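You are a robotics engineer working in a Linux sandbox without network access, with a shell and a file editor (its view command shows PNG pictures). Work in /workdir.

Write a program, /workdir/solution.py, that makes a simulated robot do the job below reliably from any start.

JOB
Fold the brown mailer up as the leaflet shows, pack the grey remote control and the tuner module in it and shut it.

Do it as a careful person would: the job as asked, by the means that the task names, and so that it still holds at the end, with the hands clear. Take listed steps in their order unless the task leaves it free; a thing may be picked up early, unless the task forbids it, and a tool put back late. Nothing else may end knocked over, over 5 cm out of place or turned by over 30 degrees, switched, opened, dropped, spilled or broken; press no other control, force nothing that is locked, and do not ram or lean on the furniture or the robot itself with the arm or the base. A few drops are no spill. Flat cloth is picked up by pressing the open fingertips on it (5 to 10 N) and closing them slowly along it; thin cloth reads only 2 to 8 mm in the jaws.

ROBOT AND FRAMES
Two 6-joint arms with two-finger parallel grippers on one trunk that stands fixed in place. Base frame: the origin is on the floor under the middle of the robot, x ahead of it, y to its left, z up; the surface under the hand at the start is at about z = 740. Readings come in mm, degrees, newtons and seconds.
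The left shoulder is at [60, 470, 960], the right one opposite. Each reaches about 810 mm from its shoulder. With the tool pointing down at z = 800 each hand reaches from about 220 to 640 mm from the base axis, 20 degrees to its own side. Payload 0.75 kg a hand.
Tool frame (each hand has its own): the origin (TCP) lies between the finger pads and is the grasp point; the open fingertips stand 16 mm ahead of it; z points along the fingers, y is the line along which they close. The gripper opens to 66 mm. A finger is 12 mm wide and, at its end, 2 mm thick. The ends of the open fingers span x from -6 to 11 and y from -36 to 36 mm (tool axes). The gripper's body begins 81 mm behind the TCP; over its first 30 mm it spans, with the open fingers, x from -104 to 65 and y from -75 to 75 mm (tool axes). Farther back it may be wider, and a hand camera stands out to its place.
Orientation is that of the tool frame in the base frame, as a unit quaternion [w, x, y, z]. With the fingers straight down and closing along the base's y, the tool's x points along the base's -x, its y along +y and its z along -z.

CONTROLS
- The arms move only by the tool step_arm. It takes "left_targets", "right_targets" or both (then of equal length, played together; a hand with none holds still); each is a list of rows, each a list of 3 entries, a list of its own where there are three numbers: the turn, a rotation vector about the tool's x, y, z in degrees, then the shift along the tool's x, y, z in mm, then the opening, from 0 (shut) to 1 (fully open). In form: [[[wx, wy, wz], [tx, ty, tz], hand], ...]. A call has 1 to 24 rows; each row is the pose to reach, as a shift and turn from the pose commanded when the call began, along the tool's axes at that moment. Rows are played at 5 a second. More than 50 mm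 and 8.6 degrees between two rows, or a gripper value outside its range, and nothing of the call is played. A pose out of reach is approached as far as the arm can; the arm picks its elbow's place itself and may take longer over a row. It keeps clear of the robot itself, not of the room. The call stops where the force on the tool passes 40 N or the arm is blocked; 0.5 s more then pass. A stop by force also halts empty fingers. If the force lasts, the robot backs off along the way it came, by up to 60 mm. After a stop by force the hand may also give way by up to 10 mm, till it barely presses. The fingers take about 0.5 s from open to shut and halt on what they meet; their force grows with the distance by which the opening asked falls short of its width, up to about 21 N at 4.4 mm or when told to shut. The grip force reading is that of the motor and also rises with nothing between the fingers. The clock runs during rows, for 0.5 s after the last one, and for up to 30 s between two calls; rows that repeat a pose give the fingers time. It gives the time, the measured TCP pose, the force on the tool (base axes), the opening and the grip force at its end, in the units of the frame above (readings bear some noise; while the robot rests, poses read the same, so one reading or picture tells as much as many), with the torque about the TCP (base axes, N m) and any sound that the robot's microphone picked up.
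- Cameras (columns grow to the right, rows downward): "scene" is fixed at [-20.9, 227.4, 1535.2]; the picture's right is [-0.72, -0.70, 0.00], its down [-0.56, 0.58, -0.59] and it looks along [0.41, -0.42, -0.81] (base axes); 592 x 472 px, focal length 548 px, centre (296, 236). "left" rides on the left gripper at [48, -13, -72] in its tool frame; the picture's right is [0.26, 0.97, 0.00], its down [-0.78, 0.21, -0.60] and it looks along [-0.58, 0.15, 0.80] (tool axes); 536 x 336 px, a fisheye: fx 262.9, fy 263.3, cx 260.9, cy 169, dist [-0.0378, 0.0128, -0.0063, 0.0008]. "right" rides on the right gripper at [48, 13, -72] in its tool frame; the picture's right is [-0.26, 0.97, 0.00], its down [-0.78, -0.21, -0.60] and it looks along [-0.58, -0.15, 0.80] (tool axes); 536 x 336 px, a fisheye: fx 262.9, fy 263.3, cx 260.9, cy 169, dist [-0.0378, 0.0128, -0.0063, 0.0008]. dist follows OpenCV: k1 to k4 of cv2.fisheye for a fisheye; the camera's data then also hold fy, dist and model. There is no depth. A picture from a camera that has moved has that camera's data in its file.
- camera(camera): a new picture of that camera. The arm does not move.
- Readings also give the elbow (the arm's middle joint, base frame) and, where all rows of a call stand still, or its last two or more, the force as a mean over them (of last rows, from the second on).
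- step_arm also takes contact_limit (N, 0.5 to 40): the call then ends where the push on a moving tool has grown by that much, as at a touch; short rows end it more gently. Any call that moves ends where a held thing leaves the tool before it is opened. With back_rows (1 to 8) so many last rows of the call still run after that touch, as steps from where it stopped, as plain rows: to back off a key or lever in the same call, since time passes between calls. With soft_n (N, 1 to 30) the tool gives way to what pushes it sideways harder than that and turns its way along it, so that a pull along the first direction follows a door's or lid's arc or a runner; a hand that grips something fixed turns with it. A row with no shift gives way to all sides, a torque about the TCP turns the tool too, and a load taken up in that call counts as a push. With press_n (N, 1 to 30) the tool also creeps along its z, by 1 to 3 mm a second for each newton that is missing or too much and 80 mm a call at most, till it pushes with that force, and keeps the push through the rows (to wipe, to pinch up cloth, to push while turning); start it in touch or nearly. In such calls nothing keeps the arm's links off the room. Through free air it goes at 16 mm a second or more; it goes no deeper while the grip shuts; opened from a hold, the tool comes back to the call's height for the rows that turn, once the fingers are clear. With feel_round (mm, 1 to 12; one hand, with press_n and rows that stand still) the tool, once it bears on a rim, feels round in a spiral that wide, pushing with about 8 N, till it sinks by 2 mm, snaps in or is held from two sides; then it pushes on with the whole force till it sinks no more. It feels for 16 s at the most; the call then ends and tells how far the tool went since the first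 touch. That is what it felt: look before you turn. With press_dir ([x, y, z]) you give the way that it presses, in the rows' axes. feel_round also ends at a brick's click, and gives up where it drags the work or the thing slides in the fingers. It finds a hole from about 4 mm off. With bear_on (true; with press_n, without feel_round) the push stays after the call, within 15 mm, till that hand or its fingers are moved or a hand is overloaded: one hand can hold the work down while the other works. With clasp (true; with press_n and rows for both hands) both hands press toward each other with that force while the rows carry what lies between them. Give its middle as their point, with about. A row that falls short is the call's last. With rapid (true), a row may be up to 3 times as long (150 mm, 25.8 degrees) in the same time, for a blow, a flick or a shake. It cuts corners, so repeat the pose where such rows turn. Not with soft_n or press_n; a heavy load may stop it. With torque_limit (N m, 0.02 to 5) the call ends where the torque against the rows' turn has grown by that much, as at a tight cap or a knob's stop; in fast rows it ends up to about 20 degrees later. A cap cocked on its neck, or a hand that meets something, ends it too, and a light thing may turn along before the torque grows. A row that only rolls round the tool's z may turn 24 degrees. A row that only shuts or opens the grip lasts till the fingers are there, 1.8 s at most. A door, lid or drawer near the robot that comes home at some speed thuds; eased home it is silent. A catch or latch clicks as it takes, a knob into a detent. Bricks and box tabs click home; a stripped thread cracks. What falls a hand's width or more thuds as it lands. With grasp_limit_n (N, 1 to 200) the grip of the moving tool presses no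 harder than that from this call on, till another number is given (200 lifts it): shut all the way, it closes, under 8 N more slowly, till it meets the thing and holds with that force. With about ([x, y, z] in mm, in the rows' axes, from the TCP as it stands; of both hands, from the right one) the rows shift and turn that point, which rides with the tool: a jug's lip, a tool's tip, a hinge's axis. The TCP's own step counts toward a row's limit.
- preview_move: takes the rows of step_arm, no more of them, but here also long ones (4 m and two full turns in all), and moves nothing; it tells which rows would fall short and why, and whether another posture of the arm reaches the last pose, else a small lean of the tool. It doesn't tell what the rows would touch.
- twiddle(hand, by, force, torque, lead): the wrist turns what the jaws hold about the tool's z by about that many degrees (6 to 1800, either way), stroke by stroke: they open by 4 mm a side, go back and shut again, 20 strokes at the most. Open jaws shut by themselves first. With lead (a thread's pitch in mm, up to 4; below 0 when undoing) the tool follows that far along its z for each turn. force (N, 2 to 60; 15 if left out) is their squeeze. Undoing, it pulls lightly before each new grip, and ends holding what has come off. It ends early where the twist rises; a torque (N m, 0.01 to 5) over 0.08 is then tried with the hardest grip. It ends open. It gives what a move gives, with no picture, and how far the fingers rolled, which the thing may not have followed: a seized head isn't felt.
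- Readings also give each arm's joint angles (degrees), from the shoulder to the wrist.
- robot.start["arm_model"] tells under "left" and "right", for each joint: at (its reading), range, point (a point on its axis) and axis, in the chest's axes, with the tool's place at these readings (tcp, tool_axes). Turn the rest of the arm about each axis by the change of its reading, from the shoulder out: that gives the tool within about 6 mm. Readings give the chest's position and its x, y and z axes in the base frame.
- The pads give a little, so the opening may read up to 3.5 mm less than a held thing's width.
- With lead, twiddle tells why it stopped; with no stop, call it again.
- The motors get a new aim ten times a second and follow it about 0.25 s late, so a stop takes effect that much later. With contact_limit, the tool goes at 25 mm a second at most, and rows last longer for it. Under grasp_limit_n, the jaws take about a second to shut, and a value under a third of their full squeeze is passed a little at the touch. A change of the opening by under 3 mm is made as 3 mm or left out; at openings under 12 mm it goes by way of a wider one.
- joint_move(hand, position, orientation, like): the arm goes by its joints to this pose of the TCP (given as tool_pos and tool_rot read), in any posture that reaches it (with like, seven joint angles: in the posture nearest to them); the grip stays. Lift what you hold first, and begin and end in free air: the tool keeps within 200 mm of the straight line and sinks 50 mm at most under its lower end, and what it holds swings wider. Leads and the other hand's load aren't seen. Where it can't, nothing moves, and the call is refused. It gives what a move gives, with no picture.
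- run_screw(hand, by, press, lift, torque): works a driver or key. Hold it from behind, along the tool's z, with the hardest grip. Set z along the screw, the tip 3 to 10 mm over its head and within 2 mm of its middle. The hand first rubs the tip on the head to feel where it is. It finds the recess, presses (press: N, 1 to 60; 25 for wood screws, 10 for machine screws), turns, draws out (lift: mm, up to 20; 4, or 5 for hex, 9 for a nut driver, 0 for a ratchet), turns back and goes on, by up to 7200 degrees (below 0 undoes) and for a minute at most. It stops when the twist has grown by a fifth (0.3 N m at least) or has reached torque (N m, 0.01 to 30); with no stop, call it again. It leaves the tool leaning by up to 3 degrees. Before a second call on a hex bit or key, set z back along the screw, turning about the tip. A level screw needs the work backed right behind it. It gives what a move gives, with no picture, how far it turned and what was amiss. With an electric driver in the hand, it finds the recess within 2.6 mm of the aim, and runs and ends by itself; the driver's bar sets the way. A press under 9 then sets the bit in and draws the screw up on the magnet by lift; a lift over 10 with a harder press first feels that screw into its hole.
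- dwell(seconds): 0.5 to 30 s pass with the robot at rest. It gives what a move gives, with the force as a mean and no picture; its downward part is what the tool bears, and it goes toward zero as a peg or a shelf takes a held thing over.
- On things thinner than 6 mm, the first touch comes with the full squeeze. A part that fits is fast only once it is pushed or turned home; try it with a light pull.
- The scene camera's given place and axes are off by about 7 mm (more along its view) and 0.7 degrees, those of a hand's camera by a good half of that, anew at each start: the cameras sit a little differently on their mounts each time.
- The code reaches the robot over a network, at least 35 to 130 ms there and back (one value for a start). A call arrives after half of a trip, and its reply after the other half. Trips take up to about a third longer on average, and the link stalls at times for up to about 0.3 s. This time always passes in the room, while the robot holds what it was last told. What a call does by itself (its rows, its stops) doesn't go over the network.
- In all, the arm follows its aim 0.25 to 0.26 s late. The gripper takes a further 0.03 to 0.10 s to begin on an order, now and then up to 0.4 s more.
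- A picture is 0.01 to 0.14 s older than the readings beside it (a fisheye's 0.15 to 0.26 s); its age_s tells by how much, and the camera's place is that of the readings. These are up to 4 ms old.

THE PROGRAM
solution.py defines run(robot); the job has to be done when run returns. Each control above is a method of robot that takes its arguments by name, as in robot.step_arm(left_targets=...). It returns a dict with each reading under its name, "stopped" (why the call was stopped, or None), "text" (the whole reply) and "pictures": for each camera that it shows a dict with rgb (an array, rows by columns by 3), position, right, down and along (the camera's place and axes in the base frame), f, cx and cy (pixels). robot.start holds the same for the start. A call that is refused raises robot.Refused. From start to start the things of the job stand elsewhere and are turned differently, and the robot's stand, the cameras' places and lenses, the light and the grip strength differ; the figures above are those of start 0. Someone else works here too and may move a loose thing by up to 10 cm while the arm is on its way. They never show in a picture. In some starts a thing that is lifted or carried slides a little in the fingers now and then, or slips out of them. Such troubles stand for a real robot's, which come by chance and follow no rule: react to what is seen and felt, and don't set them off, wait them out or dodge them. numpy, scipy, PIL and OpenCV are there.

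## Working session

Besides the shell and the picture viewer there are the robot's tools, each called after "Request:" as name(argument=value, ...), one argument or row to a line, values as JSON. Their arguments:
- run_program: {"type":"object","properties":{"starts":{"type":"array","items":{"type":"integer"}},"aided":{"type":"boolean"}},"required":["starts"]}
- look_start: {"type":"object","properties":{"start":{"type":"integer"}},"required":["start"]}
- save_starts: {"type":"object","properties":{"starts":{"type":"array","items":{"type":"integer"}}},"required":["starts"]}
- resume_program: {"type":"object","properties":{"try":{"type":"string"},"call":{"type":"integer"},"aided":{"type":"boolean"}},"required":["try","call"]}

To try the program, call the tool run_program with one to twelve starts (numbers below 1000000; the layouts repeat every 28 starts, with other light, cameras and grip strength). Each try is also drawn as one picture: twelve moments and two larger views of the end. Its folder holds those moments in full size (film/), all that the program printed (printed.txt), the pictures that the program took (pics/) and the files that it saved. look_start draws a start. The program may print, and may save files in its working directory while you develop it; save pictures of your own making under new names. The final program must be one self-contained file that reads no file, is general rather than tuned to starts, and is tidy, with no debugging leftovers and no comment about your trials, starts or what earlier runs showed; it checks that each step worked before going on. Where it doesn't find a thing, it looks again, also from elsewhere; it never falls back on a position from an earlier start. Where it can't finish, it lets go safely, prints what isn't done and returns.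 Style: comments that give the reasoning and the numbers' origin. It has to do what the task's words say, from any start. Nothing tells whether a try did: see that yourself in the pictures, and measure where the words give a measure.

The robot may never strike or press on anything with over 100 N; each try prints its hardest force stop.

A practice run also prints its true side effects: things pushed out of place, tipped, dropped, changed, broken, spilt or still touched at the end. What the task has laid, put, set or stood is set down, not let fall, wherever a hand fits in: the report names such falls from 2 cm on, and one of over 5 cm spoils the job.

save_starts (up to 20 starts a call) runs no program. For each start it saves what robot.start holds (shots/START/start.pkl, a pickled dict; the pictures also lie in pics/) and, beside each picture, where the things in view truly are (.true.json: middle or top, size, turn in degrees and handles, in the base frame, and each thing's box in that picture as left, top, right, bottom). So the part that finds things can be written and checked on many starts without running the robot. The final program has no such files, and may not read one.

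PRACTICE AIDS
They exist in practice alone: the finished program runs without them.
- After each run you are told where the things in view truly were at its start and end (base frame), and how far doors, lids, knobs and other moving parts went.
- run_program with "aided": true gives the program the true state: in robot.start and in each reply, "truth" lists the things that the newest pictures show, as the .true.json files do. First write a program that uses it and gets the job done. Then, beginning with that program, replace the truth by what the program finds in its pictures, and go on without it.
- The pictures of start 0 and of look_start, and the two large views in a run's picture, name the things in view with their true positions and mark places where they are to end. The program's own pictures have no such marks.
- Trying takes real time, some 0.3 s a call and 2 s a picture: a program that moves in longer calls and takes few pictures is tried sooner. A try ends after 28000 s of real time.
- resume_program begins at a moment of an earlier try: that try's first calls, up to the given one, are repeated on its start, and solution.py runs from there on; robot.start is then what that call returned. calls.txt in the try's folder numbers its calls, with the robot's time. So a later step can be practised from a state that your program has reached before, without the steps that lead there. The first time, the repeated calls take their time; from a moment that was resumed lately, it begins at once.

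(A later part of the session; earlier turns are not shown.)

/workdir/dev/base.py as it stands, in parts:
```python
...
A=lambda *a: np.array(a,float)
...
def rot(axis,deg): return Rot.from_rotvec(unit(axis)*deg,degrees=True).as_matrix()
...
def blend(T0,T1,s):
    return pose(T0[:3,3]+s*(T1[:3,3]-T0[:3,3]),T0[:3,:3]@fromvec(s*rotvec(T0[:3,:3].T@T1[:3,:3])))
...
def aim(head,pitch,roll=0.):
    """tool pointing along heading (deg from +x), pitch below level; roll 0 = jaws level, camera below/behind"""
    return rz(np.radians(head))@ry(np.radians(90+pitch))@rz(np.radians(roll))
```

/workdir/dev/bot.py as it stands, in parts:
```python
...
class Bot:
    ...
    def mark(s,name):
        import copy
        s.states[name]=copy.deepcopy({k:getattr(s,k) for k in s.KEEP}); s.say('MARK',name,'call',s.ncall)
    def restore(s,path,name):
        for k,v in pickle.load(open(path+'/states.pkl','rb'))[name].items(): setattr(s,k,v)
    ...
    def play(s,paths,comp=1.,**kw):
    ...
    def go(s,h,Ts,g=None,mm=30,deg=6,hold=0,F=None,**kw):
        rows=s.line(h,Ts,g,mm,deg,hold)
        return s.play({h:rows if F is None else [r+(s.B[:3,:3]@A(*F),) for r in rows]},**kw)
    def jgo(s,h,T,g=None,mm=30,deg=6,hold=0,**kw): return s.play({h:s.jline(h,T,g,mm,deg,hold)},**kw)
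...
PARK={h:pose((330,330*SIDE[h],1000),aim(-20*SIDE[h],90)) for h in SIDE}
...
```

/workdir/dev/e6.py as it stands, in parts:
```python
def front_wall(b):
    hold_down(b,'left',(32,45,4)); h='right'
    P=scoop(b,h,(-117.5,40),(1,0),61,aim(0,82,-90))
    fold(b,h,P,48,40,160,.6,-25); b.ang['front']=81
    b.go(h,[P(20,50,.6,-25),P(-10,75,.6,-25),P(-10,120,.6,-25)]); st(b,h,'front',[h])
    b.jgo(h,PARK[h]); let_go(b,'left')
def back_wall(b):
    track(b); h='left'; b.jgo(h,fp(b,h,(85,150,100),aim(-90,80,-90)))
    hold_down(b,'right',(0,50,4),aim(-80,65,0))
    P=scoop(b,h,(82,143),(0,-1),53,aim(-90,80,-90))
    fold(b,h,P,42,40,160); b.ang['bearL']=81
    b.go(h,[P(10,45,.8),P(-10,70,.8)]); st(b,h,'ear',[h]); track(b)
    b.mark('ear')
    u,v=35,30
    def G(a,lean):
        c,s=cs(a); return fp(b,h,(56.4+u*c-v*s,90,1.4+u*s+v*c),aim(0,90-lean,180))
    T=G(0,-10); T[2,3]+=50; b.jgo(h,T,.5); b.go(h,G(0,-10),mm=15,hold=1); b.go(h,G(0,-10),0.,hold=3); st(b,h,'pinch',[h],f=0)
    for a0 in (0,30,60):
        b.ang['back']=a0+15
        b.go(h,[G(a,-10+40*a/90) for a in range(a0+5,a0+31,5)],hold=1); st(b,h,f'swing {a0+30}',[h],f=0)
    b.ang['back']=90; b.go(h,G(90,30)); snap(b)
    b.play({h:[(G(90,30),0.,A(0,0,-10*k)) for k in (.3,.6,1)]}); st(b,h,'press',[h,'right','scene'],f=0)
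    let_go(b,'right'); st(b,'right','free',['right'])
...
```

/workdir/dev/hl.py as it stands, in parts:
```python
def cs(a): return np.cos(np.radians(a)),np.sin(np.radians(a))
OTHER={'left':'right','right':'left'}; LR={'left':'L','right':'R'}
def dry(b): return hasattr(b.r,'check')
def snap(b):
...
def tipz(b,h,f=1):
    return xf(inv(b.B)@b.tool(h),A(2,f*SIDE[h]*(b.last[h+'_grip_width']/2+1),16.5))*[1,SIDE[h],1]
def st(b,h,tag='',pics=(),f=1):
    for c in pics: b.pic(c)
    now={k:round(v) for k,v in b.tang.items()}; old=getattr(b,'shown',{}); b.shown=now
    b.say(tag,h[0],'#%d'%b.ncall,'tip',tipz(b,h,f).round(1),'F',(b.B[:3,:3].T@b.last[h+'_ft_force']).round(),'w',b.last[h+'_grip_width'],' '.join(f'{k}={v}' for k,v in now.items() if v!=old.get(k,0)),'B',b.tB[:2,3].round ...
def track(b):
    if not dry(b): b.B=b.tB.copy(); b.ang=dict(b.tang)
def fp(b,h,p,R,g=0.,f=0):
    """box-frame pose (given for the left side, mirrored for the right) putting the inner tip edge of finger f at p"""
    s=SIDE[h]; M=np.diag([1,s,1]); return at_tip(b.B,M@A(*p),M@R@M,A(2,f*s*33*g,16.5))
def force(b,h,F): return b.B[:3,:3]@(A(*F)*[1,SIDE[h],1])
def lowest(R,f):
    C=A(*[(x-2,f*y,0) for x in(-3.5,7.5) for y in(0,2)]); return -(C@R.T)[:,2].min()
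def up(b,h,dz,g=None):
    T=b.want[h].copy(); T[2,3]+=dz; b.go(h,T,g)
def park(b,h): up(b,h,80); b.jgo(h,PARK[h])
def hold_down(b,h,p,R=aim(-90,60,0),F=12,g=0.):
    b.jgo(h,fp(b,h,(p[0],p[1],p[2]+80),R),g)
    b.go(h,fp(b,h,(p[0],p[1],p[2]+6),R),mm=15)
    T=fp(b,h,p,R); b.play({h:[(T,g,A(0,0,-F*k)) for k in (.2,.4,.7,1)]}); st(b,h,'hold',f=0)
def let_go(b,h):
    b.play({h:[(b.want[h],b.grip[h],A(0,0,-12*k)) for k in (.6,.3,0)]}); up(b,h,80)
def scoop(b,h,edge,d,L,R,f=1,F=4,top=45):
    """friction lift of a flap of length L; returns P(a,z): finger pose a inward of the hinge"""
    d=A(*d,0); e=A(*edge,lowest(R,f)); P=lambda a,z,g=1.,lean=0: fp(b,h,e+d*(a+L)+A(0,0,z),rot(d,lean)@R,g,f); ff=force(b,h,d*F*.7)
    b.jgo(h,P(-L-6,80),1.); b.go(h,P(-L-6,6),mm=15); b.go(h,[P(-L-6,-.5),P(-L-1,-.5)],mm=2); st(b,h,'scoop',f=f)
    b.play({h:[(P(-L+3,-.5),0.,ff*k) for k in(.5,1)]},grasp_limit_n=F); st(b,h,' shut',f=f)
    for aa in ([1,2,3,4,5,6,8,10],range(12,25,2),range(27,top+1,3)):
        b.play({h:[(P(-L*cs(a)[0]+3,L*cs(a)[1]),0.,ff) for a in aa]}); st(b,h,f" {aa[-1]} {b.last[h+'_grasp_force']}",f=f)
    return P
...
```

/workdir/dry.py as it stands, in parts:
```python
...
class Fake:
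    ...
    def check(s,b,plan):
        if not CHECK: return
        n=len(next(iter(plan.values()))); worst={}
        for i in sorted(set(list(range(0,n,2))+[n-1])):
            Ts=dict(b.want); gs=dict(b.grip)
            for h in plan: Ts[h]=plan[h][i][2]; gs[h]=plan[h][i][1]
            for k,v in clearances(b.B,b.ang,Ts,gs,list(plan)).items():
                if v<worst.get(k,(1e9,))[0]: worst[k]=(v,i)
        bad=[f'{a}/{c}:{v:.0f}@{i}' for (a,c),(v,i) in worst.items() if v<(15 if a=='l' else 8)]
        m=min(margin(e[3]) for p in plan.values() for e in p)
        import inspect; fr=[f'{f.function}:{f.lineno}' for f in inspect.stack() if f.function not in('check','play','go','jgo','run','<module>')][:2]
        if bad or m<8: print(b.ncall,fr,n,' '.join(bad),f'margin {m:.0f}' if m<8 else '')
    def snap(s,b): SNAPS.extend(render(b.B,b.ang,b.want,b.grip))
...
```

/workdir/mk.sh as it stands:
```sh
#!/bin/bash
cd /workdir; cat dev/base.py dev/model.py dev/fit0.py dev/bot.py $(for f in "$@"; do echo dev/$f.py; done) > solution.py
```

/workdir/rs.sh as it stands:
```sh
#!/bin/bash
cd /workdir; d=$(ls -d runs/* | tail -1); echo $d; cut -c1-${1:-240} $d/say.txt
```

View /workdir/v/b.png

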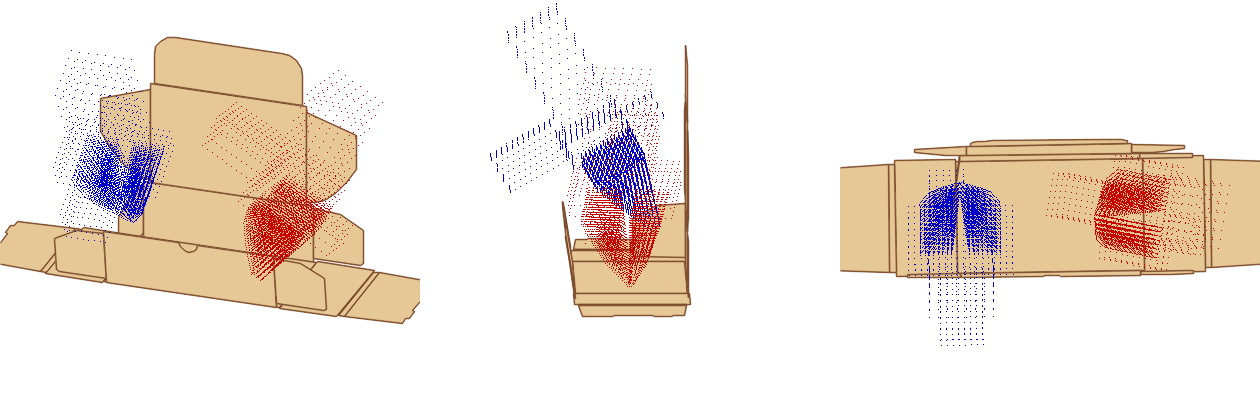

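```bash
cd /workdir; sed -i "s/hold_down(b,'right',(0,50,4),aim(-80,65,0))/hold_down(b,'right',(-6,50,4),aim(-80,65,0))/" dev/e6.py; ./mk.sh hl e6; python3 dry.py 10 8 cal
```

```text
dry ok 42 calls
```

Request:
resume_program(
  try="008_start10",
  call=42,
  aided=true,
)

```text
start 10: the program crashed; ended at 89 s after 0 calls; force stops 0; side effects: none; picture: runs/015_start10/film.png
truly, at the start (base frame, mm): brown mailer middle [372.0, -4.0, 741.0], turned -90.0 degrees; grey remote control middle [371.0, -353.0, 749.0], turned 87.0 degrees; brown mailer inside top [376.0, -3.0, 743.0], turned -90.0 degrees; tuner module middle [395.0, 300.0, 748.0], turned 51.0 degrees; brown mailer right front ear middle [287.0, -119.0, 741.0], turned to -0.0 degrees (shut 90.0, open 0.0); brown mailer right outer wall middle [372.0, -128.0, 741.0], turned to -0.0 degrees (shut 90.0, open 0.0); brown mailer right wall top middle [373.0, -161.0, 741.0], turned to 0.0 degrees (shut 90.0, open 0.0); brown mailer right inner wall middle [373.0, -195.0, 741.0], turned to 0.0 degrees (shut 90.0, open 0.0); brown mailer left front ear middle [285.0, 111.0, 741.0], turned to -0.0 degrees (shut 90.0, open 0.0); brown mailer front wall middle [285.0, -4.0, 741.0], turned to 0.0 degrees (shut 90.0, open 0.0); brown mailer left outer wall middle [371.0, 120.0, 741.0], turned to -0.0 degrees (shut 90.0, open 0.0); brown mailer right back ear middle [458.0, -118.0, 741.0], turned to 0.0 degrees (shut 90.0, open 0.0); brown mailer left wall top middle [370.0, 154.0, 741.0], turned to 0.0 degrees (shut 90.0, open 0.0); brown mailer left inner wall middle [370.0, 188.0, 741.0], turned to 0.0 degrees (shut 90.0, open 0.0); brown mailer back wall middle [459.0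, -3.0, 741.0], turned to -0.0 degrees (shut 90.0, open 0.0); brown mailer left back ear middle [456.0, 112.0, 741.0], turned to 0.0 degrees (shut 90.0, open 0.0)
truly, at the end (base frame, mm): brown mailer middle [372.0, -4.0, 741.0], turned -90.0 degrees; grey remote control middle [371.0, -353.0, 749.0], turned 87.0 degrees; brown mailer inside top [376.0, -3.0, 743.0], turned -90.0 degrees; tuner module middle [395.0, 300.0, 748.0], turned 51.0 degrees; lens brush middle [325.0, 377.0, 789.0], turned -90.0 degrees; air blower middle [400.0, 377.0, 796.0], turned -90.0 degrees; swab tube middle [475.0, 377.0, 785.0], turned -90.0 degrees; brown mailer right inner wall middle [373.0, -195.0, 741.0], turned to 0.0 degrees (shut 90.0, open 0.0); brown mailer left inner wall middle [370.0, 188.0, 741.0], turned to 0.0 degrees (shut 90.0, open 0.0); screen cleaner middle [550.0, 377.0, 792.0], turned -90.0 degrees; brown mailer right wall top middle [373.0, -161.0, 741.0], turned to 0.0 degrees (shut 90.0, open 0.0); brown mailer left wall top middle [370.0, 154.0, 741.0], turned to 0.0 degrees (shut 90.0, open 0.0); brown mailer right outer wall middle [372.0, -128.0, 741.0], turned to -0.0 degrees (shut 90.0, open 0.0); brown mailer right front ear middle [287.0, -119.0, 741.0], turned to -0.0 degrees (shut 90.0, open 0.0); brown mailer left outer wall middle [371.0, 120.0, 741.0], turned to -0.0 degrees (shut 90.0, open 0.0); caddy middle [430.0, 533.0, 754.0], turned -90.0 degrees
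truly, parts that move: brown mailer right front ear turns from 90 (shut) to 0 (open) degrees: -0 at the start, -0 to -0 on the way, -0 at the end; brown mailer right outer wall turns from 90 (shut) to 0 (open) degrees: -0 at the start, -0 to -0 on the way, -0 at the end; brown mailer right wall top turns from 90 (shut) to 0 (open) degrees: 0 at the start, 0 to 0 on the way, 0 at the end; brown mailer right inner wall turns from 90 (shut) to 0 (open) degrees: 0 at the start, 0 to 0 on the way, 0 at the end; brown mailer left front ear turns from 90 (shut) to 0 (open) degrees: -0 at the start, -0 to -0 on the way, -0 at the end; brown mailer front wall turns from 90 (shut) to 0 (open) degrees: 0 at the start, 0 to 0 on the way, 0 at the end; brown mailer left outer wall turns from 90 (shut) to 0 (open) degrees: -0 at the start, -0 to -0 on the way, -0 at the end; brown mailer right back ear turns from 90 (shut) to 0 (open) degrees: 0 at the start, 0 to 0 on the way, 0 at the end
Traceback (most recent call last):
  File "solution.py", line 318, in run
    try: main(b)
         ~~~~^^^
  File "solution.py", line 384, in main
    front_wall(b); b.mark('front'); back_wall(b); b.mark('back')
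    ~~~~~~~~~~^^^
  File "solution.py", line 360, in front_wall
    hold_down(b,'left',(32,45,4)); h='right'
    ~~~~~~~~~^^^^^^^^^^^^^^^^^^^^
  File "solution.py", line 343, in hold_down
    b.jgo(h,fp(b,h,(p[0],p[1],p[2]+80),R),g)
    ~~~~~^^^^^^^^^^^^^^^^^^^^^^^^^^^^^^^^^^^
  File "solution.py", line 255, in jgo
    def jgo(s,h,T,g=None,mm=30,deg=6,hold=0,**kw): return s.play({h:s.jline(h,T,g,mm,deg,hold)},**kw)
                                                          ~~~~~~^^^^^^^^^^^^^^^^^^^^^^^^^^^^^^^^^^^^^
  File "solution.py", line 222, in play
    if hasattr(s.r,'check'): s.r.check(s,plan)
                             ~~~~~~~~~^^^^^^^^
TypeError: Robot.__getattr__.<locals>.call() takes 0 positional arguments but 2 were given
```

```bash
cd /workdir; ./rs.sh
```

```text
runs/015_start10
```

```bash
cd /workdir; sed -i "s/if hasattr(s.r,'check'): s.r.check(s,plan)/if type(s.r).__name__=='Fake': s.r.check(s,plan)/" dev/bot.py; sed -i "s/return hasattr(b.r,'check')/return type(b.r).__name__=='Fake'/" dev/hl.py; ./mk.sh hl e6; python3 dry.py 10 8 cal
```

```text
dry ok 42 calls
```

Request:
resume_program(
  try="008_start10",
  call=42,
  aided=true,
)

```text
start 10: the program ran to its end; ended at 180 s after 54 calls; force stops 0; side effects: none; picture: runs/016_start10/film.png
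truly, at the start (base frame, mm): brown mailer middle [372.0, -4.0, 741.0], turned -90.0 degrees; grey remote control middle [371.0, -353.0, 749.0], turned 87.0 degrees; brown mailer inside top [376.0, -3.0, 743.0], turned -90.0 degrees; tuner module middle [395.0, 300.0, 748.0], turned 51.0 degrees; brown mailer right front ear middle [287.0, -119.0, 741.0], turned to -0.0 degrees (shut 90.0, open 0.0); brown mailer right outer wall middle [372.0, -128.0, 741.0], turned to -0.0 degrees (shut 90.0, open 0.0); brown mailer right wall top middle [373.0, -161.0, 741.0], turned to 0.0 degrees (shut 90.0, open 0.0); brown mailer right inner wall middle [373.0, -195.0, 741.0], turned to 0.0 degrees (shut 90.0, open 0.0); brown mailer left front ear middle [285.0, 111.0, 741.0], turned to -0.0 degrees (shut 90.0, open 0.0); brown mailer front wall middle [285.0, -4.0, 741.0], turned to 0.0 degrees (shut 90.0, open 0.0); brown mailer left outer wall middle [371.0, 120.0, 741.0], turned to -0.0 degrees (shut 90.0, open 0.0); brown mailer right back ear middle [458.0, -118.0, 741.0], turned to 0.0 degrees (shut 90.0, open 0.0); brown mailer left wall top middle [370.0, 154.0, 741.0], turned to 0.0 degrees (shut 90.0, open 0.0); brown mailer left inner wall middle [370.0, 188.0, 741.0], turned to 0.0 degrees (shut 90.0, open 0.0); brown mailer back wall middle [459.0, -3.0, 741.0], turned to -0.0 degrees (shut 90.0, open 0.0); brown mailer left back ear middle [456.0, 112.0, 741.0], turned to 0.0 degrees (shut 90.0, open 0.0)
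truly, at the end (base frame, mm): brown mailer middle [377.0, -6.0, 741.0], turned -90.0 degrees; grey remote control middle [371.0, -353.0, 749.0], turned 87.0 degrees; brown mailer inside top [381.0, -6.0, 743.0], turned -90.0 degrees; tuner module middle [395.0, 300.0, 748.0], turned 51.0 degrees; brown mailer left outer wall middle [376.0, 118.0, 742.0], turned to 0.0 degrees (shut 90.0, open 0.0); brown mailer left wall top middle [376.0, 152.0, 742.0], turned to -0.0 degrees (shut 90.0, open 0.0); brown mailer left back ear middle [462.0, 109.0, 749.0], turned to 17.1 degrees (shut 90.0, open 0.0); brown mailer left front ear middle [291.0, 109.0, 742.0], turned to 0.0 degrees (shut 90.0, open 0.0); brown mailer left inner wall middle [376.0, 186.0, 742.0], turned to -0.0 degrees (shut 90.0, open 0.0); brown mailer right outer wall middle [378.0, -130.0, 742.0], turned to 0.1 degrees (shut 90.0, open 0.0); brown mailer back wall middle [464.0, -5.0, 741.0], turned to -0.0 degrees (shut 90.0, open 0.0); brown mailer front wall middle [291.0, -6.0, 742.0], turned to 0.1 degrees (shut 90.0, open 0.0); brown mailer right front ear middle [292.0, -121.0, 742.0], turned to 0.0 degrees (shut 90.0, open 0.0); brown mailer right wall top middle [378.0, -163.0, 742.0], turned to -0.0 degrees (shut 90.0, open 0.0); brown mailer right back ear middle [464.0, -120.0, 742.0], turned to 0.0 degrees (shut 90.0, open 0.0); brown mailer right inner wall middle [379.0, -197.0, 742.0], turned to -0.0 degrees (shut 90.0, open 0.0)
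truly, parts that move: brown mailer right front ear turns from 90 (shut) to 0 (open) degrees: -0 at the start, -0 to -0 on the way, 0 at the end; brown mailer right outer wall turns from 90 (shut) to 0 (open) degrees: -0 at the start, -0 to 0.2 on the way, 0.1 at the end; brown mailer right wall top turns from 90 (shut) to 0 (open) degrees: 0 at the start, 0 to 0 on the way, -0 at the end; brown mailer right inner wall turns from 90 (shut) to 0 (open) degrees: 0 at the start, 0 to 0 on the way, -0 at the end; brown mailer left front ear turns from 90 (shut) to 0 (open) degrees: -0 at the start, -0 to -0 on the way, 0 at the end; brown mailer front wall turns from 90 (shut) to 0 (open) degrees: 0 at the start, 0 to 3.7 on the way, 0.1 at the end; brown mailer left outer wall turns from 90 (shut) to 0 (open) degrees: -0 at the start, -0 to 0.2 on the way, 0 at the end; brown mailer right back ear turns from 90 (shut) to 0 (open) degrees: 0 at the start, 0 to 0 on the way, 0 at the end
```

```bash
cd /workdir; ./rs.sh
```

```text
runs/016_start10
hold l #45 tip [32.2 44.9  6.1] F [-4.  4. 18.] w 0.0  B [373.  -5.] 0
scoop r #48 tip [-123.8   39.6    0.6] F [ -6. -10.   6.] w 66.1  B [373.  -5.] 0
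 shut r #49 tip [-115.7   40.2    0.3] F [-11.  -7.   6.] w 61.6  B [374.  -5.] 1
 10 3.5 r #50 tip [-113.7   41.4    4.3] F [-4.  3. -6.] w 61.3 front=4 B [375.  -5.] 2
 24 0.0 r #51 tip [-81.2  50.1  23.3] F [-0.  1. -5.] w 45.6 front=0 B [376.  -5.] 2
 45 0.1 r #52 tip [-50.9  49.2  46.3] F [-1.  0. -4.] w 9.2  B [376.  -5.] 2
 free r #53 tip [-100.5   38.    30.2] F [-1.  1.  2.] w 39.5  B [376.  -5.] 2
 folded r #56 tip [-13.4  40.   16.7] F [-4. -5.  3.] w 39.5  B [376.  -5.] 2
front r #58 tip [-69.2  41.1 114.7] F [ 1. -0. -5.] w 39.5  B [376.  -5.] 2
MARK front call 61
hold r #65 tip [-7.6 48.6  6.2] F [-1.  0. 19.] w 0.0  B [376.  -5.] 2
scoop l #68 tip [ 81.2 147.6   0.2] F [-7.  8.  6.] w 66.1  B [376.  -5.] 2
 shut l #69 tip [ 81.9 143.6  -0.1] F [-6. 13.  9.] w 62.7  B [376.  -5.] 2
 10 3.7 l #70 tip [ 82.6 143.3   3.3] F [ 0.  8. -3.] w 62.4 bearL=4 B [376.  -5.] 1
 24 2.9 l #71 tip [ 84.2 140.6  13.3] F [ 2.  6. -5.] w 62.2 bearL=15 B [377.  -6.] 1
 45 4.1 l #72 tip [ 85.3 128.5  35.4] F [-2. 10.  4.] w 62.4 bearL=42 B [377.  -6.] 1
 free l #73 tip [ 86.4 136.1  24.6] F [-3.  6.  2.] w 53.8 bearL=27 B [377.  -6.] 1
 folded l #75 tip [80.8 52.6 13.1] F [-8.  9.  3.] w 53.2 bearL=17 B [377.  -6.] 1
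ear l #77 tip [ 79.2 103.2  60.9] F [ 9. -9. -3.] w 53.2  B [377.  -6.] 1
MARK ear call 77
pinch l #82 tip [90.5 91.5 28.1] F [-5.  5.  2.] w 0.0  B [377.  -6.] 1
swing 30 l #84 tip [68.9 89.5 37.1] F [  9. -11.  -4.] w 0.0  B [377.  -6.] 1
swing 60 l #86 tip [44.7 89.8 40.5] F [ 5. -9. -4.] w 0.0  B [377.  -6.] 1
swing 90 l #88 tip [25.1 90.3 30.8] F [ 4. -7. -4.] w 0.0  B [377.  -6.] 1
press l #93 tip [15.1 95.2 23.4] F [ 1. -2.  2.] w 0.0  B [377.  -6.] 1
free r #96 tip [-8.1 49.3 81.3] F [ 0.  0. -5.] w 0.0  B [377.  -6.] 0
MARK back call 96
```

```bash
cd /workdir; cat > dev/e7.py <<'EOF'
def fine(b,h,edge,d,L,R,f=1,F=4,top=30,jaw=True,k=.7):
    track(b)
    d=A(*d,0); e=A(*edge,lowest(R,f)); P=lambda a,z,g=1.: fp(b,h,e+d*(a+L)+A(0,0,z),R,g,f); ff=force(b,h,d*F*(k if jaw else 1)); g=0. if jaw else 1.
    b.jgo(h,P(-L-6,50),1.); b.go(h,P(-L-6,6),mm=15); b.go(h,[P(-L-6,-.5),P(-L-1,-.5)],mm=2); st(b,h,f'scoop {F} {jaw}',f=f)
    b.play({h:[(P(-L+2,-.5),g,ff*k) for k in(.5,1)]},grasp_limit_n=F if jaw else 200); st(b,h,' shut',f=f)
    for a0 in range(0,top,4):
        b.play({h:[(P(-L*cs(a)[0]+2,L*cs(a)[1]),g,ff) for a in range(a0+1,a0+5)]}); st(b,h,f" {a0+4} {b.last[h+'_grasp_force']}",f=f)
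        if not dry(b) and tipz(b,h,f)@d-(e@d)>L*(1-cs(a0+4)[0])+12: break
    T=P(-L-12,L*cs(a0+4)[1]); b.play({h:[(b.want[h],1.),(blend(b.want[h],T,.5),1.),(T,1.)]},grasp_limit_n=200); st(b,h,' off',[h],f=f)
def main(b):
    b.restore('/workdir/runs/008_start10','cal')
    hold_down(b,'left',(32,45,4),F=18); h='right'
    fine(b,h,(-117.5,40),(1,0),61,aim(0,82,-90),F=4)
    fine(b,h,(-117.5,40),(1,0),61,aim(0,82,-90),F=8)
    up(b,h,60)
    fine(b,h,(0,221),(0,-1),63,aim(-90,80,-90),F=4)
EOF
./mk.sh hl e7; python3 dry.py 10 8 cal
```

```text
dry ok 43 calls
```

Request:
resume_program(
  try="008_start10",
  call=42,
  aided=true,
)

```text
start 10: the program ran to its end; ended at 154 s after 43 calls; force stops 0; side effects: mailer is still touched; picture: runs/017_start10/film.png
truly, at the start (base frame, mm): brown mailer middle [372.0, -4.0, 741.0], turned -90.0 degrees; grey remote control middle [371.0, -353.0, 749.0], turned 87.0 degrees; brown mailer inside top [376.0, -3.0, 743.0], turned -90.0 degrees; tuner module middle [395.0, 300.0, 748.0], turned 51.0 degrees; brown mailer right front ear middle [287.0, -119.0, 741.0], turned to -0.0 degrees (shut 90.0, open 0.0); brown mailer right outer wall middle [372.0, -128.0, 741.0], turned to -0.0 degrees (shut 90.0, open 0.0); brown mailer right wall top middle [373.0, -161.0, 741.0], turned to 0.0 degrees (shut 90.0, open 0.0); brown mailer right inner wall middle [373.0, -195.0, 741.0], turned to 0.0 degrees (shut 90.0, open 0.0); brown mailer left front ear middle [285.0, 111.0, 741.0], turned to -0.0 degrees (shut 90.0, open 0.0); brown mailer front wall middle [285.0, -4.0, 741.0], turned to 0.0 degrees (shut 90.0, open 0.0); brown mailer left outer wall middle [371.0, 120.0, 741.0],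 turned to -0.0 degrees (shut 90.0, open 0.0); brown mailer right back ear middle [458.0, -118.0, 741.0], turned to 0.0 degrees (shut 90.0, open 0.0); brown mailer left wall top middle [370.0, 154.0, 741.0], turned to 0.0 degrees (shut 90.0, open 0.0); brown mailer left inner wall middle [370.0, 188.0, 741.0], turned to 0.0 degrees (shut 90.0, open 0.0); brown mailer back wall middle [459.0, -3.0, 741.0], turned to -0.0 degrees (shut 90.0, open 0.0); brown mailer left back ear middle [456.0, 112.0, 741.0], turned to 0.0 degrees (shut 90.0, open 0.0)
truly, at the end (base frame, mm): brown mailer middle [376.0, -4.0, 741.0], turned -88.0 degrees; grey remote control middle [371.0, -353.0, 749.0], turned 87.0 degrees; brown mailer inside top [380.0, -4.0, 743.0], turned -88.0 degrees; tuner module middle [395.0, 300.0, 748.0], turned 51.0 degrees; brown mailer right inner wall middle [382.0, -195.0, 742.0], turned to 1.3 degrees (shut 90.0, open 0.0); brown mailer right wall top middle [381.0, -162.0, 742.0], turned to -1.3 degrees (shut 90.0, open 0.0); brown mailer back wall middle [463.0, -1.0, 741.0], turned to 0.0 degrees (shut 90.0, open 0.0); brown mailer left outer wall middle [372.0, 120.0, 742.0], turned to 0.1 degrees (shut 90.0, open 0.0); brown mailer left back ear middle [458.0, 113.0, 742.0], turned to 0.0 degrees (shut 90.0, open 0.0); brown mailer right outer wall middle [380.0, -128.0, 742.0], turned to 0.1 degrees (shut 90.0, open 0.0); brown mailer left wall top middle [371.0, 154.0, 742.0], turned to -0.0 degrees (shut 90.0, open 0.0); brown mailer front wall middle [290.0, -7.0, 745.0], turned to 7.1 degrees (shut 90.0, open 0.0); brown mailer right back ear middle [466.0, -116.0, 742.0], turned to 0.0 degrees (shut 90.0, open 0.0); brown mailer left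 front ear middle [287.0, 108.0, 745.0], turned to 0.0 degrees (shut 90.0, open 0.0); brown mailer right front ear middle [295.0, -122.0, 745.0], turned to -0.0 degrees (shut 90.0, open 0.0); brown mailer left inner wall middle [370.0, 187.0, 742.0], turned to -0.0 degrees (shut 90.0, open 0.0)
truly, parts that move: brown mailer right front ear turns from 90 (shut) to 0 (open) degrees: -0 at the start, -0 to -0 on the way, -0 at the end; brown mailer right outer wall turns from 90 (shut) to 0 (open) degrees: -0 at the start, -0 to 2.4 on the way, 0.1 at the end; brown mailer right wall top turns from 90 (shut) to 0 (open) degrees: 0 at the start, -1.3 to 14.9 on the way, -1.3 at the end; brown mailer right inner wall turns from 90 (shut) to 0 (open) degrees: 0 at the start, 0 to 16.5 on the way, 1.3 at the end; brown mailer left front ear turns from 90 (shut) to 0 (open) degrees: -0 at the start, -0 to -0 on the way, 0 at the end; brown mailer front wall turns from 90 (shut) to 0 (open) degrees: 0 at the start, 0 to 27.1 on the way, 7.1 at the end; brown mailer left outer wall turns from 90 (shut) to 0 (open) degrees: -0 at the start, -0 to 0.1 on the way, 0.1 at the end; brown mailer right back ear turns from 90 (shut) to 0 (open) degrees: 0 at the start, 0 to 0 on the way, 0 at the end
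```

```bash
cd /workdir; ./rs.sh
```

```text
runs/017_start10
hold l #45 tip [31.5 45.7  5.7] F [-2.  2. 25.] w 0.0  B [373.  -5.] 0
scoop 4 True r #48 tip [-125.1   39.2    0.6] F [-6. -8.  6.] w 66.1  B [373.  -5.] 0
 shut r #49 tip [-118.9   39.4    0.4] F [-13.  -8.   6.] w 61.6  B [373.  -5.] 1
 4 3.2 r #50 tip [-116.8   40.9    1. ] F [-8. -0. -4.] w 61.0  B [375.  -5.] 2
 8 2.8 r #51 tip [-116.4   41.5    2.5] F [-7.  3. -6.] w 61.0 front=2 B [375.  -5.] 2
 12 3.1 r #52 tip [-116.    41.7    6.1] F [-5.  5. -5.] w 61.3 front=5 B [375.  -5.] 2
 16 3.4 r #53 tip [-115.5   41.6    9.7] F [-6.  5. -8.] w 61.3 front=9 B [375.  -5.] 2
 20 0.0 r #54 tip [-83.7  50.9  20.6] F [-0.  1. -4.] w 49.0 front=0 B [376.  -5.] 2
 off r #56 tip [-130.3   40.7   17.2] F [ 4.  9. -4.] w 66.1  B [376.  -5.] 2
scoop 8 True r #59 tip [-123.1   39.7    0.4] F [-5. -9.  5.] w 66.1  B [376.  -5.] 2
 shut r #60 tip [-119.3   38.7    0.7] F [-19.  -5.  16.] w 60.8  B [376.  -5.] 2
 4 7.1 r #61 tip [-118.8   38.7    0.7] F [-14.   2.  -4.] w 60.5  B [377.  -5.] 2
 8 7.9 r #62 tip [-119.    38.8    1.8] F [-14.   2.  -6.] w 60.5 front=2 B [377.  -5.] 2
 12 7.1 r #63 tip [-119.    38.9    6.3] F [-14.   3.  -6.] w 60.5 front=6 B [377.  -5.] 2
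 16 7.4 r #64 tip [-118.3   38.9   10.5] F [-12.   4.  -7.] w 60.2 front=10 B [377.  -5.] 2
 20 6.7 r #65 tip [-117.5   39.    14.1] F [-16.   1.  -6.] w 60.2 front=13 B [377.  -5.] 2
 24 6.8 r #66 tip [-116.8   39.    18.5] F [-12.   4.  -6.] w 60.5 front=18 B [377.  -5.] 2
 28 7.3 r #67 tip [-115.7   38.8   21.3] F [-15.   1.  -5.] w 60.2 front=20 B [377.  -5.] 2
 32 7.2 r #68 tip [-112.9   38.9   28. ] F [-15.   1.  -2.] w 60.5 front=27 B [377.  -5.] 2
 off r #70 tip [-130.7   40.    29.7] F [ 5.  8. -4.] w 66.1 front=7 B [376.  -5.] 2
scoop 4 True r #74 tip [ -0.7 226.8  -0.2] F [-5. -7.  6.] w 66.1  B [376.  -5.] 2
 shut r #75 tip [ -1.2 219.6  -0.1] F [ -6. -12.   7.] w 60.8  B [376.  -4.] 2
 4 3.6 r #76 tip [ -1.2 219.5   0.7] F [ 3. -6. -7.] w 60.8 outerR=1 B [376.  -4.] 2
 8 4.4 r #77 tip [ -1.5 219.2   5.3] F [ 2. -8. -5.] w 60.5 outerR=2 B [376.  -4.] 2
 12 3.8 r #78 tip [ -1.4 218.8   9.7] F [-1. -9. -5.] w 60.2 topR=2 innerR=2 B [376.  -4.] 2
 16 4.0 r #79 tip [ -1.7 218.   14.6] F [-0. -8. -5.] w 60.2 topR=4 innerR=4 B [376.  -4.] 2
 20 3.6 r #80 tip [ -1.6 216.9  18.8] F [-0. -8. -5.] w 60.2 outerR=1 topR=8 innerR=8 B [376.  -4.] 2
 24 4.5 r #81 tip [ -1.7 215.   22.9] F [-0. -9. -4.] w 60.5 outerR=0 topR=11 innerR=11 B [376.  -4.] 2
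 28 4.1 r #82 tip [ -1.7 213.5  26.7] F [-2. -9. -4.] w 60.5 topR=13 innerR=13 B [376.  -4.] 2
 32 4.0 r #83 tip [ -1.8 210.9  31.7] F [-1. -9. -2.] w 60.2 topR=15 innerR=16 B [376.  -4.] 2
 off r #85 tip [ -0.5 233.   31.6] F [ 7.  4. -4.] w 66.1 topR=-1 innerR=1 B [376.  -4.] 2
```

```bash
cd /workdir; python3 - <<'EOF'
s=open('dev/hl.py').read()
s=s[:s.index('def scoop(')]
s+='''def scoop(b,h,edge,d,L,R,f=1,F=4,top=55):
    """friction lift of a flap of length L; returns P(a,z): finger pose a inward of the hinge"""
    d=A(*d,0); e=A(*edge,lowest(R,f)); n=np.cross(d,(0,0,1))
    P=lambda a,z,g=1.,lean=0,tilt=0: fp(b,h,e+d*(a+L)+A(0,0,z),rot(d,lean)@rot(n,tilt)@R,g,f)
    ff=lambda a: force(b,h,(d*cs(a)[0]-A(0,0,cs(a)[1]))*F*.7)
    b.jgo(h,P(-L-6,80),1.); b.go(h,P(-L-6,6),mm=15); b.go(h,[P(-L-6,-.5),P(-L-1,-.5)],mm=2); st(b,h,'scoop',f=f)
    b.play({h:[(P(-L+2,-.5),0.,ff(0)*k) for k in(.5,1)]},grasp_limit_n=F); st(b,h,' shut',f=f)
    for aa in ([1,2,3,4,5,6,8,10,12,14,16],range(18,37,2),range(39,top+1,3)):
        b.play({h:[(P(-L*cs(a)[0]+2,L*cs(a)[1]),0.,ff(a)) for a in aa]}); st(b,h,f" {aa[-1]} {b.last[h+'_grasp_force']}",f=f)
    c,s=cs(top); b.play({h:[(P(-L*c-a,L*s+z),1.,ff(top)*k) for a,z,k in((0,2,.5),(5,6,0))]},grasp_limit_n=200)
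    b.go(h,P(-L-6,L*s+6),mm=15); st(b,h,' off',[h],f=f)
    return P
def fold(b,h,P,L,r,a1,g=.8,lean=0,tilt=0):
    b.go(h,[P(-L-6,8,g,0,tilt),P(-L+5,9,g,0,tilt)],g,mm=10); st(b,h,' under')
    def Q(a):
        c,s=cs(a); q=np.interp(a,[10,45],[L-5,r]); return P(-q*c-1.4*s,q*s-1.4*c,g,lean*np.clip((a-40)/70,0,1),tilt*np.clip((140-a)/60,0,1))
    b.go(h,[Q(a) for a in range(20,91,10)],mm=10); st(b,h,' up')
    b.go(h,[Q(a) for a in range(100,a1+1,10)],mm=10,hold=2); st(b,h,' folded',[h])
'''
open('dev/hl.py','w').write(s)
s=open('dev/e6.py').read()
s=s.replace("aim(0,82,-90))","aim(0,82,-90),F=8)").replace("fold(b,h,P,48,40,160,.6,-25)","fold(b,h,P,61,48,160,.5,-25,3)").replace("aim(-90,80,-90))\n    fold(b,h,P,42,40,160)","aim(-90,80,-90),F=5)\n    fold(b,h,P,53,42,160,tilt=15)").replace(".6,-25)",".5,-25)")
open('dev/e6.py','w').write(s)
EOF
./mk.sh hl e6; python3 dry.py 10 8 cal; python3 -c "
exec(open('dev/base.py').read())
print((rot(np.cross((0,-1,0),(0,0,1)),15)@aim(-90,80,-90))[:,2], aim(-90,65,-90)[:,2])"
```

```text
55 ['fold:361', 'front_wall:369'] 8  margin 3
56 ['fold:364', 'front_wall:369'] 8  margin 6
dry ok 47 calls
[ 1.06328842e-17 -4.22618262e-01 -9.06307787e-01] [ 2.58779051e-17 -4.22618262e-01 -9.06307787e-01]
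```

```bash
cd /workdir; sed -i "s/hold_down(b,'left',(32,45,4)); h='right'/hold_down(b,'left',(32,50,4),aim(-90,60,180)); h='right'/; s/aim(0,82,-90),F=8)/aim(0,82,90),f=-1,F=8)/; s/(-117.5,40)/(-117.5,45)/" dev/e6.py; sed -i 's/if bad or m<8/if bad or m<12/; s/if m<8 else/if m<12 else/' dry.py; ./mk.sh hl e6; python3 dry.py 10 8 cal
```

```text
86 ['back_wall:382', 'main:391'] 5  margin 12
87 ['back_wall:382', 'main:391'] 4  margin 12
dry ok 47 calls
```

Request:
resume_program(
  try="008_start10",
  call=42,
  aided=true,
)

```text
start 10: the program ran to its end; ended at 186 s after 61 calls; force stops 0; side effects: mailer left back ear is still touched; picture: runs/018_start10/film.png
truly, at the start (base frame, mm): brown mailer middle [372.0, -4.0, 741.0], turned -90.0 degrees; grey remote control middle [371.0, -353.0, 749.0], turned 87.0 degrees; brown mailer inside top [376.0, -3.0, 743.0], turned -90.0 degrees; tuner module middle [395.0, 300.0, 748.0], turned 51.0 degrees; brown mailer right front ear middle [287.0, -119.0, 741.0], turned to -0.0 degrees (shut 90.0, open 0.0); brown mailer right outer wall middle [372.0, -128.0, 741.0], turned to -0.0 degrees (shut 90.0, open 0.0); brown mailer right wall top middle [373.0, -161.0, 741.0], turned to 0.0 degrees (shut 90.0, open 0.0); brown mailer right inner wall middle [373.0, -195.0, 741.0], turned to 0.0 degrees (shut 90.0, open 0.0); brown mailer left front ear middle [285.0, 111.0, 741.0], turned to -0.0 degrees (shut 90.0, open 0.0); brown mailer front wall middle [285.0, -4.0, 741.0], turned to 0.0 degrees (shut 90.0, open 0.0); brown mailer left outer wall middle [371.0, 120.0, 741.0], turned to -0.0 degrees (shut 90.0, open 0.0); brown mailer right back ear middle [458.0, -118.0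, 741.0], turned to 0.0 degrees (shut 90.0, open 0.0); brown mailer left wall top middle [370.0, 154.0, 741.0], turned to 0.0 degrees (shut 90.0, open 0.0); brown mailer left inner wall middle [370.0, 188.0, 741.0], turned to 0.0 degrees (shut 90.0, open 0.0); brown mailer back wall middle [459.0, -3.0, 741.0], turned to -0.0 degrees (shut 90.0, open 0.0); brown mailer left back ear middle [456.0, 112.0, 741.0], turned to 0.0 degrees (shut 90.0, open 0.0)
truly, at the end (base frame, mm): brown mailer middle [367.0, -1.0, 742.0], turned -82.0 degrees; grey remote control middle [371.0, -353.0, 749.0], turned 87.0 degrees; brown mailer inside top [371.0, 0.0, 743.0], turned -82.0 degrees; tuner module middle [395.0, 300.0, 748.0], turned 51.0 degrees; brown mailer left back ear middle [416.0, 97.0, 780.0], turned to 87.8 degrees (shut 90.0, open 0.0); brown mailer left outer wall middle [351.0, 122.0, 742.0], turned to 0.1 degrees (shut 90.0, open 0.0); brown mailer left lid wing middle [495.0, 122.0, 820.0], turned to 0.0 degrees (shut 90.0, open 0.0); brown mailer back wall middle [446.0, 10.0, 762.0], turned to 42.1 degrees (shut 90.0, open 0.0); brown mailer left wall top middle [346.0, 156.0, 742.0], turned to -0.0 degrees (shut 90.0, open 0.0); brown mailer right outer wall middle [383.0, -124.0, 742.0], turned to 0.1 degrees (shut 90.0, open 0.0); brown mailer right back ear middle [459.0, -104.0, 761.0], turned to 0.0 degrees (shut 90.0, open 0.0); brown mailer left inner wall middle [342.0, 189.0, 742.0], turned to -0.0 degrees (shut 90.0, open 0.0); brown mailer lid middle [508.0, 18.0, 819.0], turned to -0.1 degrees (shut 90.0, open 0.0); brown mailer right front ear middle [297.0, -126.0, 742.0], turned to 0.1 degrees (shut 90.0, open 0.0); brown mailer right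 wall top middle [388.0, -157.0, 742.0], turned to -0.0 degrees (shut 90.0, open 0.0); brown mailer front wall middle [281.0, -12.0, 742.0], turned to 0.1 degrees (shut 90.0, open 0.0)
truly, parts that move: brown mailer right front ear turns from 90 (shut) to 0 (open) degrees: -0 at the start, -0 to 0.1 on the way, 0.1 at the end; brown mailer right outer wall turns from 90 (shut) to 0 (open) degrees: -0 at the start, -0 to 0.1 on the way, 0.1 at the end; brown mailer right wall top turns from 90 (shut) to 0 (open) degrees: 0 at the start, 0 to 0 on the way, -0 at the end; brown mailer right inner wall turns from 90 (shut) to 0 (open) degrees: 0 at the start, 0 to 0 on the way, -0 at the end; brown mailer left front ear turns from 90 (shut) to 0 (open) degrees: -0 at the start, -0 to -0 on the way, 0 at the end; brown mailer front wall turns from 90 (shut) to 0 (open) degrees: 0 at the start, 0 to 9 on the way, 0.1 at the end; brown mailer left outer wall turns from 90 (shut) to 0 (open) degrees: -0 at the start, -0 to 0.1 on the way, 0.1 at the end; brown mailer right back ear turns from 90 (shut) to 0 (open) degrees: 0 at the start, 0 to 0 on the way, 0 at the end
```

```bash
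cd /workdir; ./rs.sh
```

```text
runs/018_start10
hold l #45 tip [31.3 49.9  4.6] F [-4.  4. 20.] w 0.0  B [372.  -4.] 0
scoop r #48 tip [-124.5   44.8    0.3] F [-5. -8.  6.] w 66.1  B [372.  -4.] 0
 shut r #49 tip [-111.9   46.6    0.4] F [-18.  -8.   8.] w 58.8  B [376.  -4.] 2
 16 6.7 r #50 tip [-111.2   46.6    9.9] F [-10.   7.  -7.] w 56.0 front=9 B [376.  -4.] 2
 36 0.0 r #51 tip [-57.8  61.4  32.6] F [-1.  0. -5.] w 25.8 front=0 B [376.  -4.] 2
 54 13.1 r #52 tip [-40.4  58.7  46.6] F [-1. -0. -4.] w 0.0  B [376.  -4.] 2
 off r #55 tip [-126.4   44.9   53.3] F [ 5.  9. -4.] w 66.1  B [376.  -4.] 2
 under r #56 tip [-77.8  46.9  13.9] F [-3. -8.  2.] w 33.0  B [376.  -4.] 2
 up r #57 tip [-24.7  49.1  49. ] F [ 6.  7. -4.] w 33.0  B [376.  -4.] 2
 folded r #59 tip [21.3 47.3 20.5] F [-5. -5.  4.] w 33.0  B [376.  -4.] 2
front r #61 tip [-34.5  47.3 120.2] F [-0.  1. -4.] w 33.0  B [376.  -4.] 2
MARK front call 64
hold r #68 tip [-8.1 48.8  5.9] F [-1. -0. 22.] w 0.0  B [376.  -4.] 2
scoop l #71 tip [ 80.7 146.7   0.1] F [-8.  7.  7.] w 66.1  B [376.  -4.] 2
 shut l #72 tip [ 81.2 144.7  -0.1] F [-8. 16. 10.] w 64.1  B [376.  -4.] 2
 16 4.4 l #73 tip [ 81.6 144.2   4.6] F [ 3.  7. -5.] w 63.3 bearL=5 B [377.  -4.] 2
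 36 4.3 l #74 tip [ 81.6 140.3  20.5] F [-0.  8. -3.] w 63.3 bearL=23 B [377.  -4.] 2
 54 3.8 l #75 tip [ 82.3 128.2  38.5] F [-8. 15.  9.] w 63.3 bearL=47 B [377.  -4.] 2
 off l #78 tip [ 79.9 152.   42.5] F [ 9. -8. -4.] w 66.1 bearL=19 B [377.  -4.] 2
 under l #79 tip [ 77.9 136.7   6.8] F [-6.  4.  2.] w 52.9  B [377.  -4.] 2
 up l #80 tip [80.3 94.2 39.4] F [-6.  7.  3.] w 53.2 bearL=89 B [377.  -4.] 2
 folded l #82 tip [81.5 53.3 13.4] F [-7.  9.  2.] w 53.2 bearL=166 B [377.  -4.] 2
ear l #84 tip [ 79.5 103.2  62.6] F [ 6. -7. -4.] w 52.9 bearL=87 B [377.  -4.] 2
MARK ear call 84
pinch l #89 tip [90.1 91.3 27.1] F [-7.  5.  2.] w 2.0 bearL=90 B [377.  -4.] 2
swing 30 l #91 tip [75.4 97.6 33.6] F [ 11. -10.  -8.] w 2.2 back=12 B [372.  -2.] 5
swing 60 l #93 tip [ 59.2 102.1  39.9] F [11. -7. -6.] w 2.2 back=25 bearL=89 B [368.  -1.] 7
swing 90 l #95 tip [ 47.4 101.6  43.9] F [ 8. -4.  8.] w 2.2 back=40 bearL=88 B [367.  -1.] 7
press l #100 tip [ 44.  101.6  42.9] F [ 8.  2. 17.] w 2.2 back=42 B [367.  -1.] 7
free r #103 tip [-10.2  49.9  79.3] F [ 1.  1. -4.] w 0.0  B [367.  -1.] 8
MARK back call 103
```

```bash
cd /workdir; python3 - <<'EOF'
s=open('dev/hl.py').read()
s=s.replace("def scoop(b,h,edge,d,L,R,f=1,F=4,top=55):","def scoop(b,h,edge,d,L,R,f=1,F=4,top=55,hold=18,back=.5):")
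s=s.replace("b.play({h:[(P(-L+2,-.5),0.,ff(0)*k) for k in(.5,1)]},grasp_limit_n=F)","o=OTHER[h]; brace=lambda k:(b.want[o],b.grip[o],A(0,0,-hold)-ff(0)*k*back)\n    b.play({h:[(P(-L+2,-.5),0.,ff(0)*k) for k in(.3,.6,1)],o:[brace(k) for k in(.3,.6,1)]},grasp_limit_n=F)")
s=s.replace("([1,2,3,4,5,6,8,10,12,14,16],range(18,37,2),range(39,top+1,3))","(range(1,13),range(13,22),range(22,37,2),range(39,top+1,3))")
s=s.replace("for a,z,k in((0,2,.5),(5,6,0))]}","for a,z,k in((0,2,.5),(5,6,0))],o:[brace(.5),brace(0)]}")
s=s.replace("F=12,g=0.","F=18,g=0.").replace("-12*k","-18*k")
open('dev/hl.py','w').write(s)
EOF
cat > dev/e6.py <<'EOF'
def front_wall(b):
    R=aim(-90,60,180); hold_down(b,'left',(40,-15,4),R); h='right'
    P=scoop(b,h,(-117.5,25),(1,0),61,aim(0,82,90),f=-1,F=12)
    let_go(b,'left'); track(b); hold_down(b,'left',(35,55,4),R)
    P=flap(b,h,(-117.5,45),(1,0),61,aim(0,82,90),-1)
    fold(b,h,P,61,48,160,.5,-25,3); b.ang['front']=81
    b.go(h,[P(20,50,.5,-25),P(-10,75,.5,-25),P(-10,120,.5,-25)]); st(b,h,'front',[h])
    b.jgo(h,PARK[h]); let_go(b,'left')
def flap(b,h,edge,d,L,R,f):
    d=A(*d,0); e=A(*edge,lowest(R,f)); n=np.cross(d,(0,0,1))
    return lambda a,z,g=1.,lean=0,tilt=0: fp(b,h,e+d*(a+L)+A(0,0,z),rot(d,lean)@rot(n,tilt)@R,g,f)
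def back_ear(b):
    track(b); h='left'; b.jgo(h,fp(b,h,(85,150,100),aim(-90,80,-90)))
    hold_down(b,'right',(40,40,4),aim(-90,60,180))
    P=scoop(b,h,(82,143),(0,-1),53,aim(-90,80,-90),F=5)
    fold(b,h,P,53,42,160,tilt=15); b.ang['bearL']=81
    b.go(h,[P(10,45,.8),P(-10,70,.8)]); st(b,h,'ear',[h]); let_go(b,'right'); b.jgo('right',PARK['right'])
def back_wall(b):
    h='left'; u,v=35,30
    def G(a,lean):
        c,s=cs(a); return fp(b,h,(56.4+u*c-v*s,90,1.4+u*s+v*c),aim(0,90-lean,180))
    track(b); T=G(0,-10); T[2,3]+=50; b.jgo(h,T,.4)
    for k in range(3):
        track(b); a0=b.ang.get('back',0); a1=min(a0+52,95); l0=min(-10+(a0>0)*a0*.2,35-(a1-a0)+7) if k else -10
        b.go(h,G(a0,l0),.4,mm=15,hold=1); b.go(h,G(a0,l0),0.,hold=3); st(b,h,'pinch',f=0)
        b.ang['back']=(a0+a1)/2
        b.go(h,[G(a,l0+a-a0) for a in np.linspace(a0,a1,10)[1:]],hold=2); st(b,h,f'swing {a1}',[h],f=0)
        if k<2: b.ang['back']=.58*(a1-12); b.go(h,b.want[h],.4,hold=2); st(b,h,' open',[h],f=0)
    b.ang['back']=90; snap(b)
    b.play({h:[(b.want[h],0.,A(0,0,-10*k)) for k in (.3,.6,1)]}); st(b,h,'press',[h,'right','scene'],f=0)
def main(b):
    b.restore('/workdir/runs/008_start10','cal')
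    front_wall(b); b.mark('front'); back_ear(b); b.mark('ear'); back_wall(b); b.mark('back')
EOF
./mk.sh hl e6; python3 dry.py 10 8 cal
```

```text
87 ['fold:366', 'back_ear:382'] 9 l/r:8@6 
96 ['back_wall:391', 'main:399'] 5  margin 12
97 ['back_wall:391', 'main:399'] 4  margin 12
110 ['back_wall:393', 'main:399'] 11 lbody/lid:2@0 lbody/tuck:6@0 lbody/wingL:-1@0 
dry ok 60 calls
```

```bash
cd /workdir; sed -i "s/hold_down(b,'right',(40,40,4)/hold_down(b,'right',(30,45,4)/" dev/e6.py; ./mk.sh hl e6; python3 dry.py 10 8 cal
```

```text
87 ['fold:366', 'back_ear:382'] 9 l/r:13@6 
96 ['back_wall:391', 'main:399'] 5  margin 12
97 ['back_wall:391', 'main:399'] 4  margin 12
110 ['back_wall:393', 'main:399'] 11 lbody/lid:2@0 lbody/tuck:6@0 lbody/wingL:-1@0 
dry ok 60 calls
```

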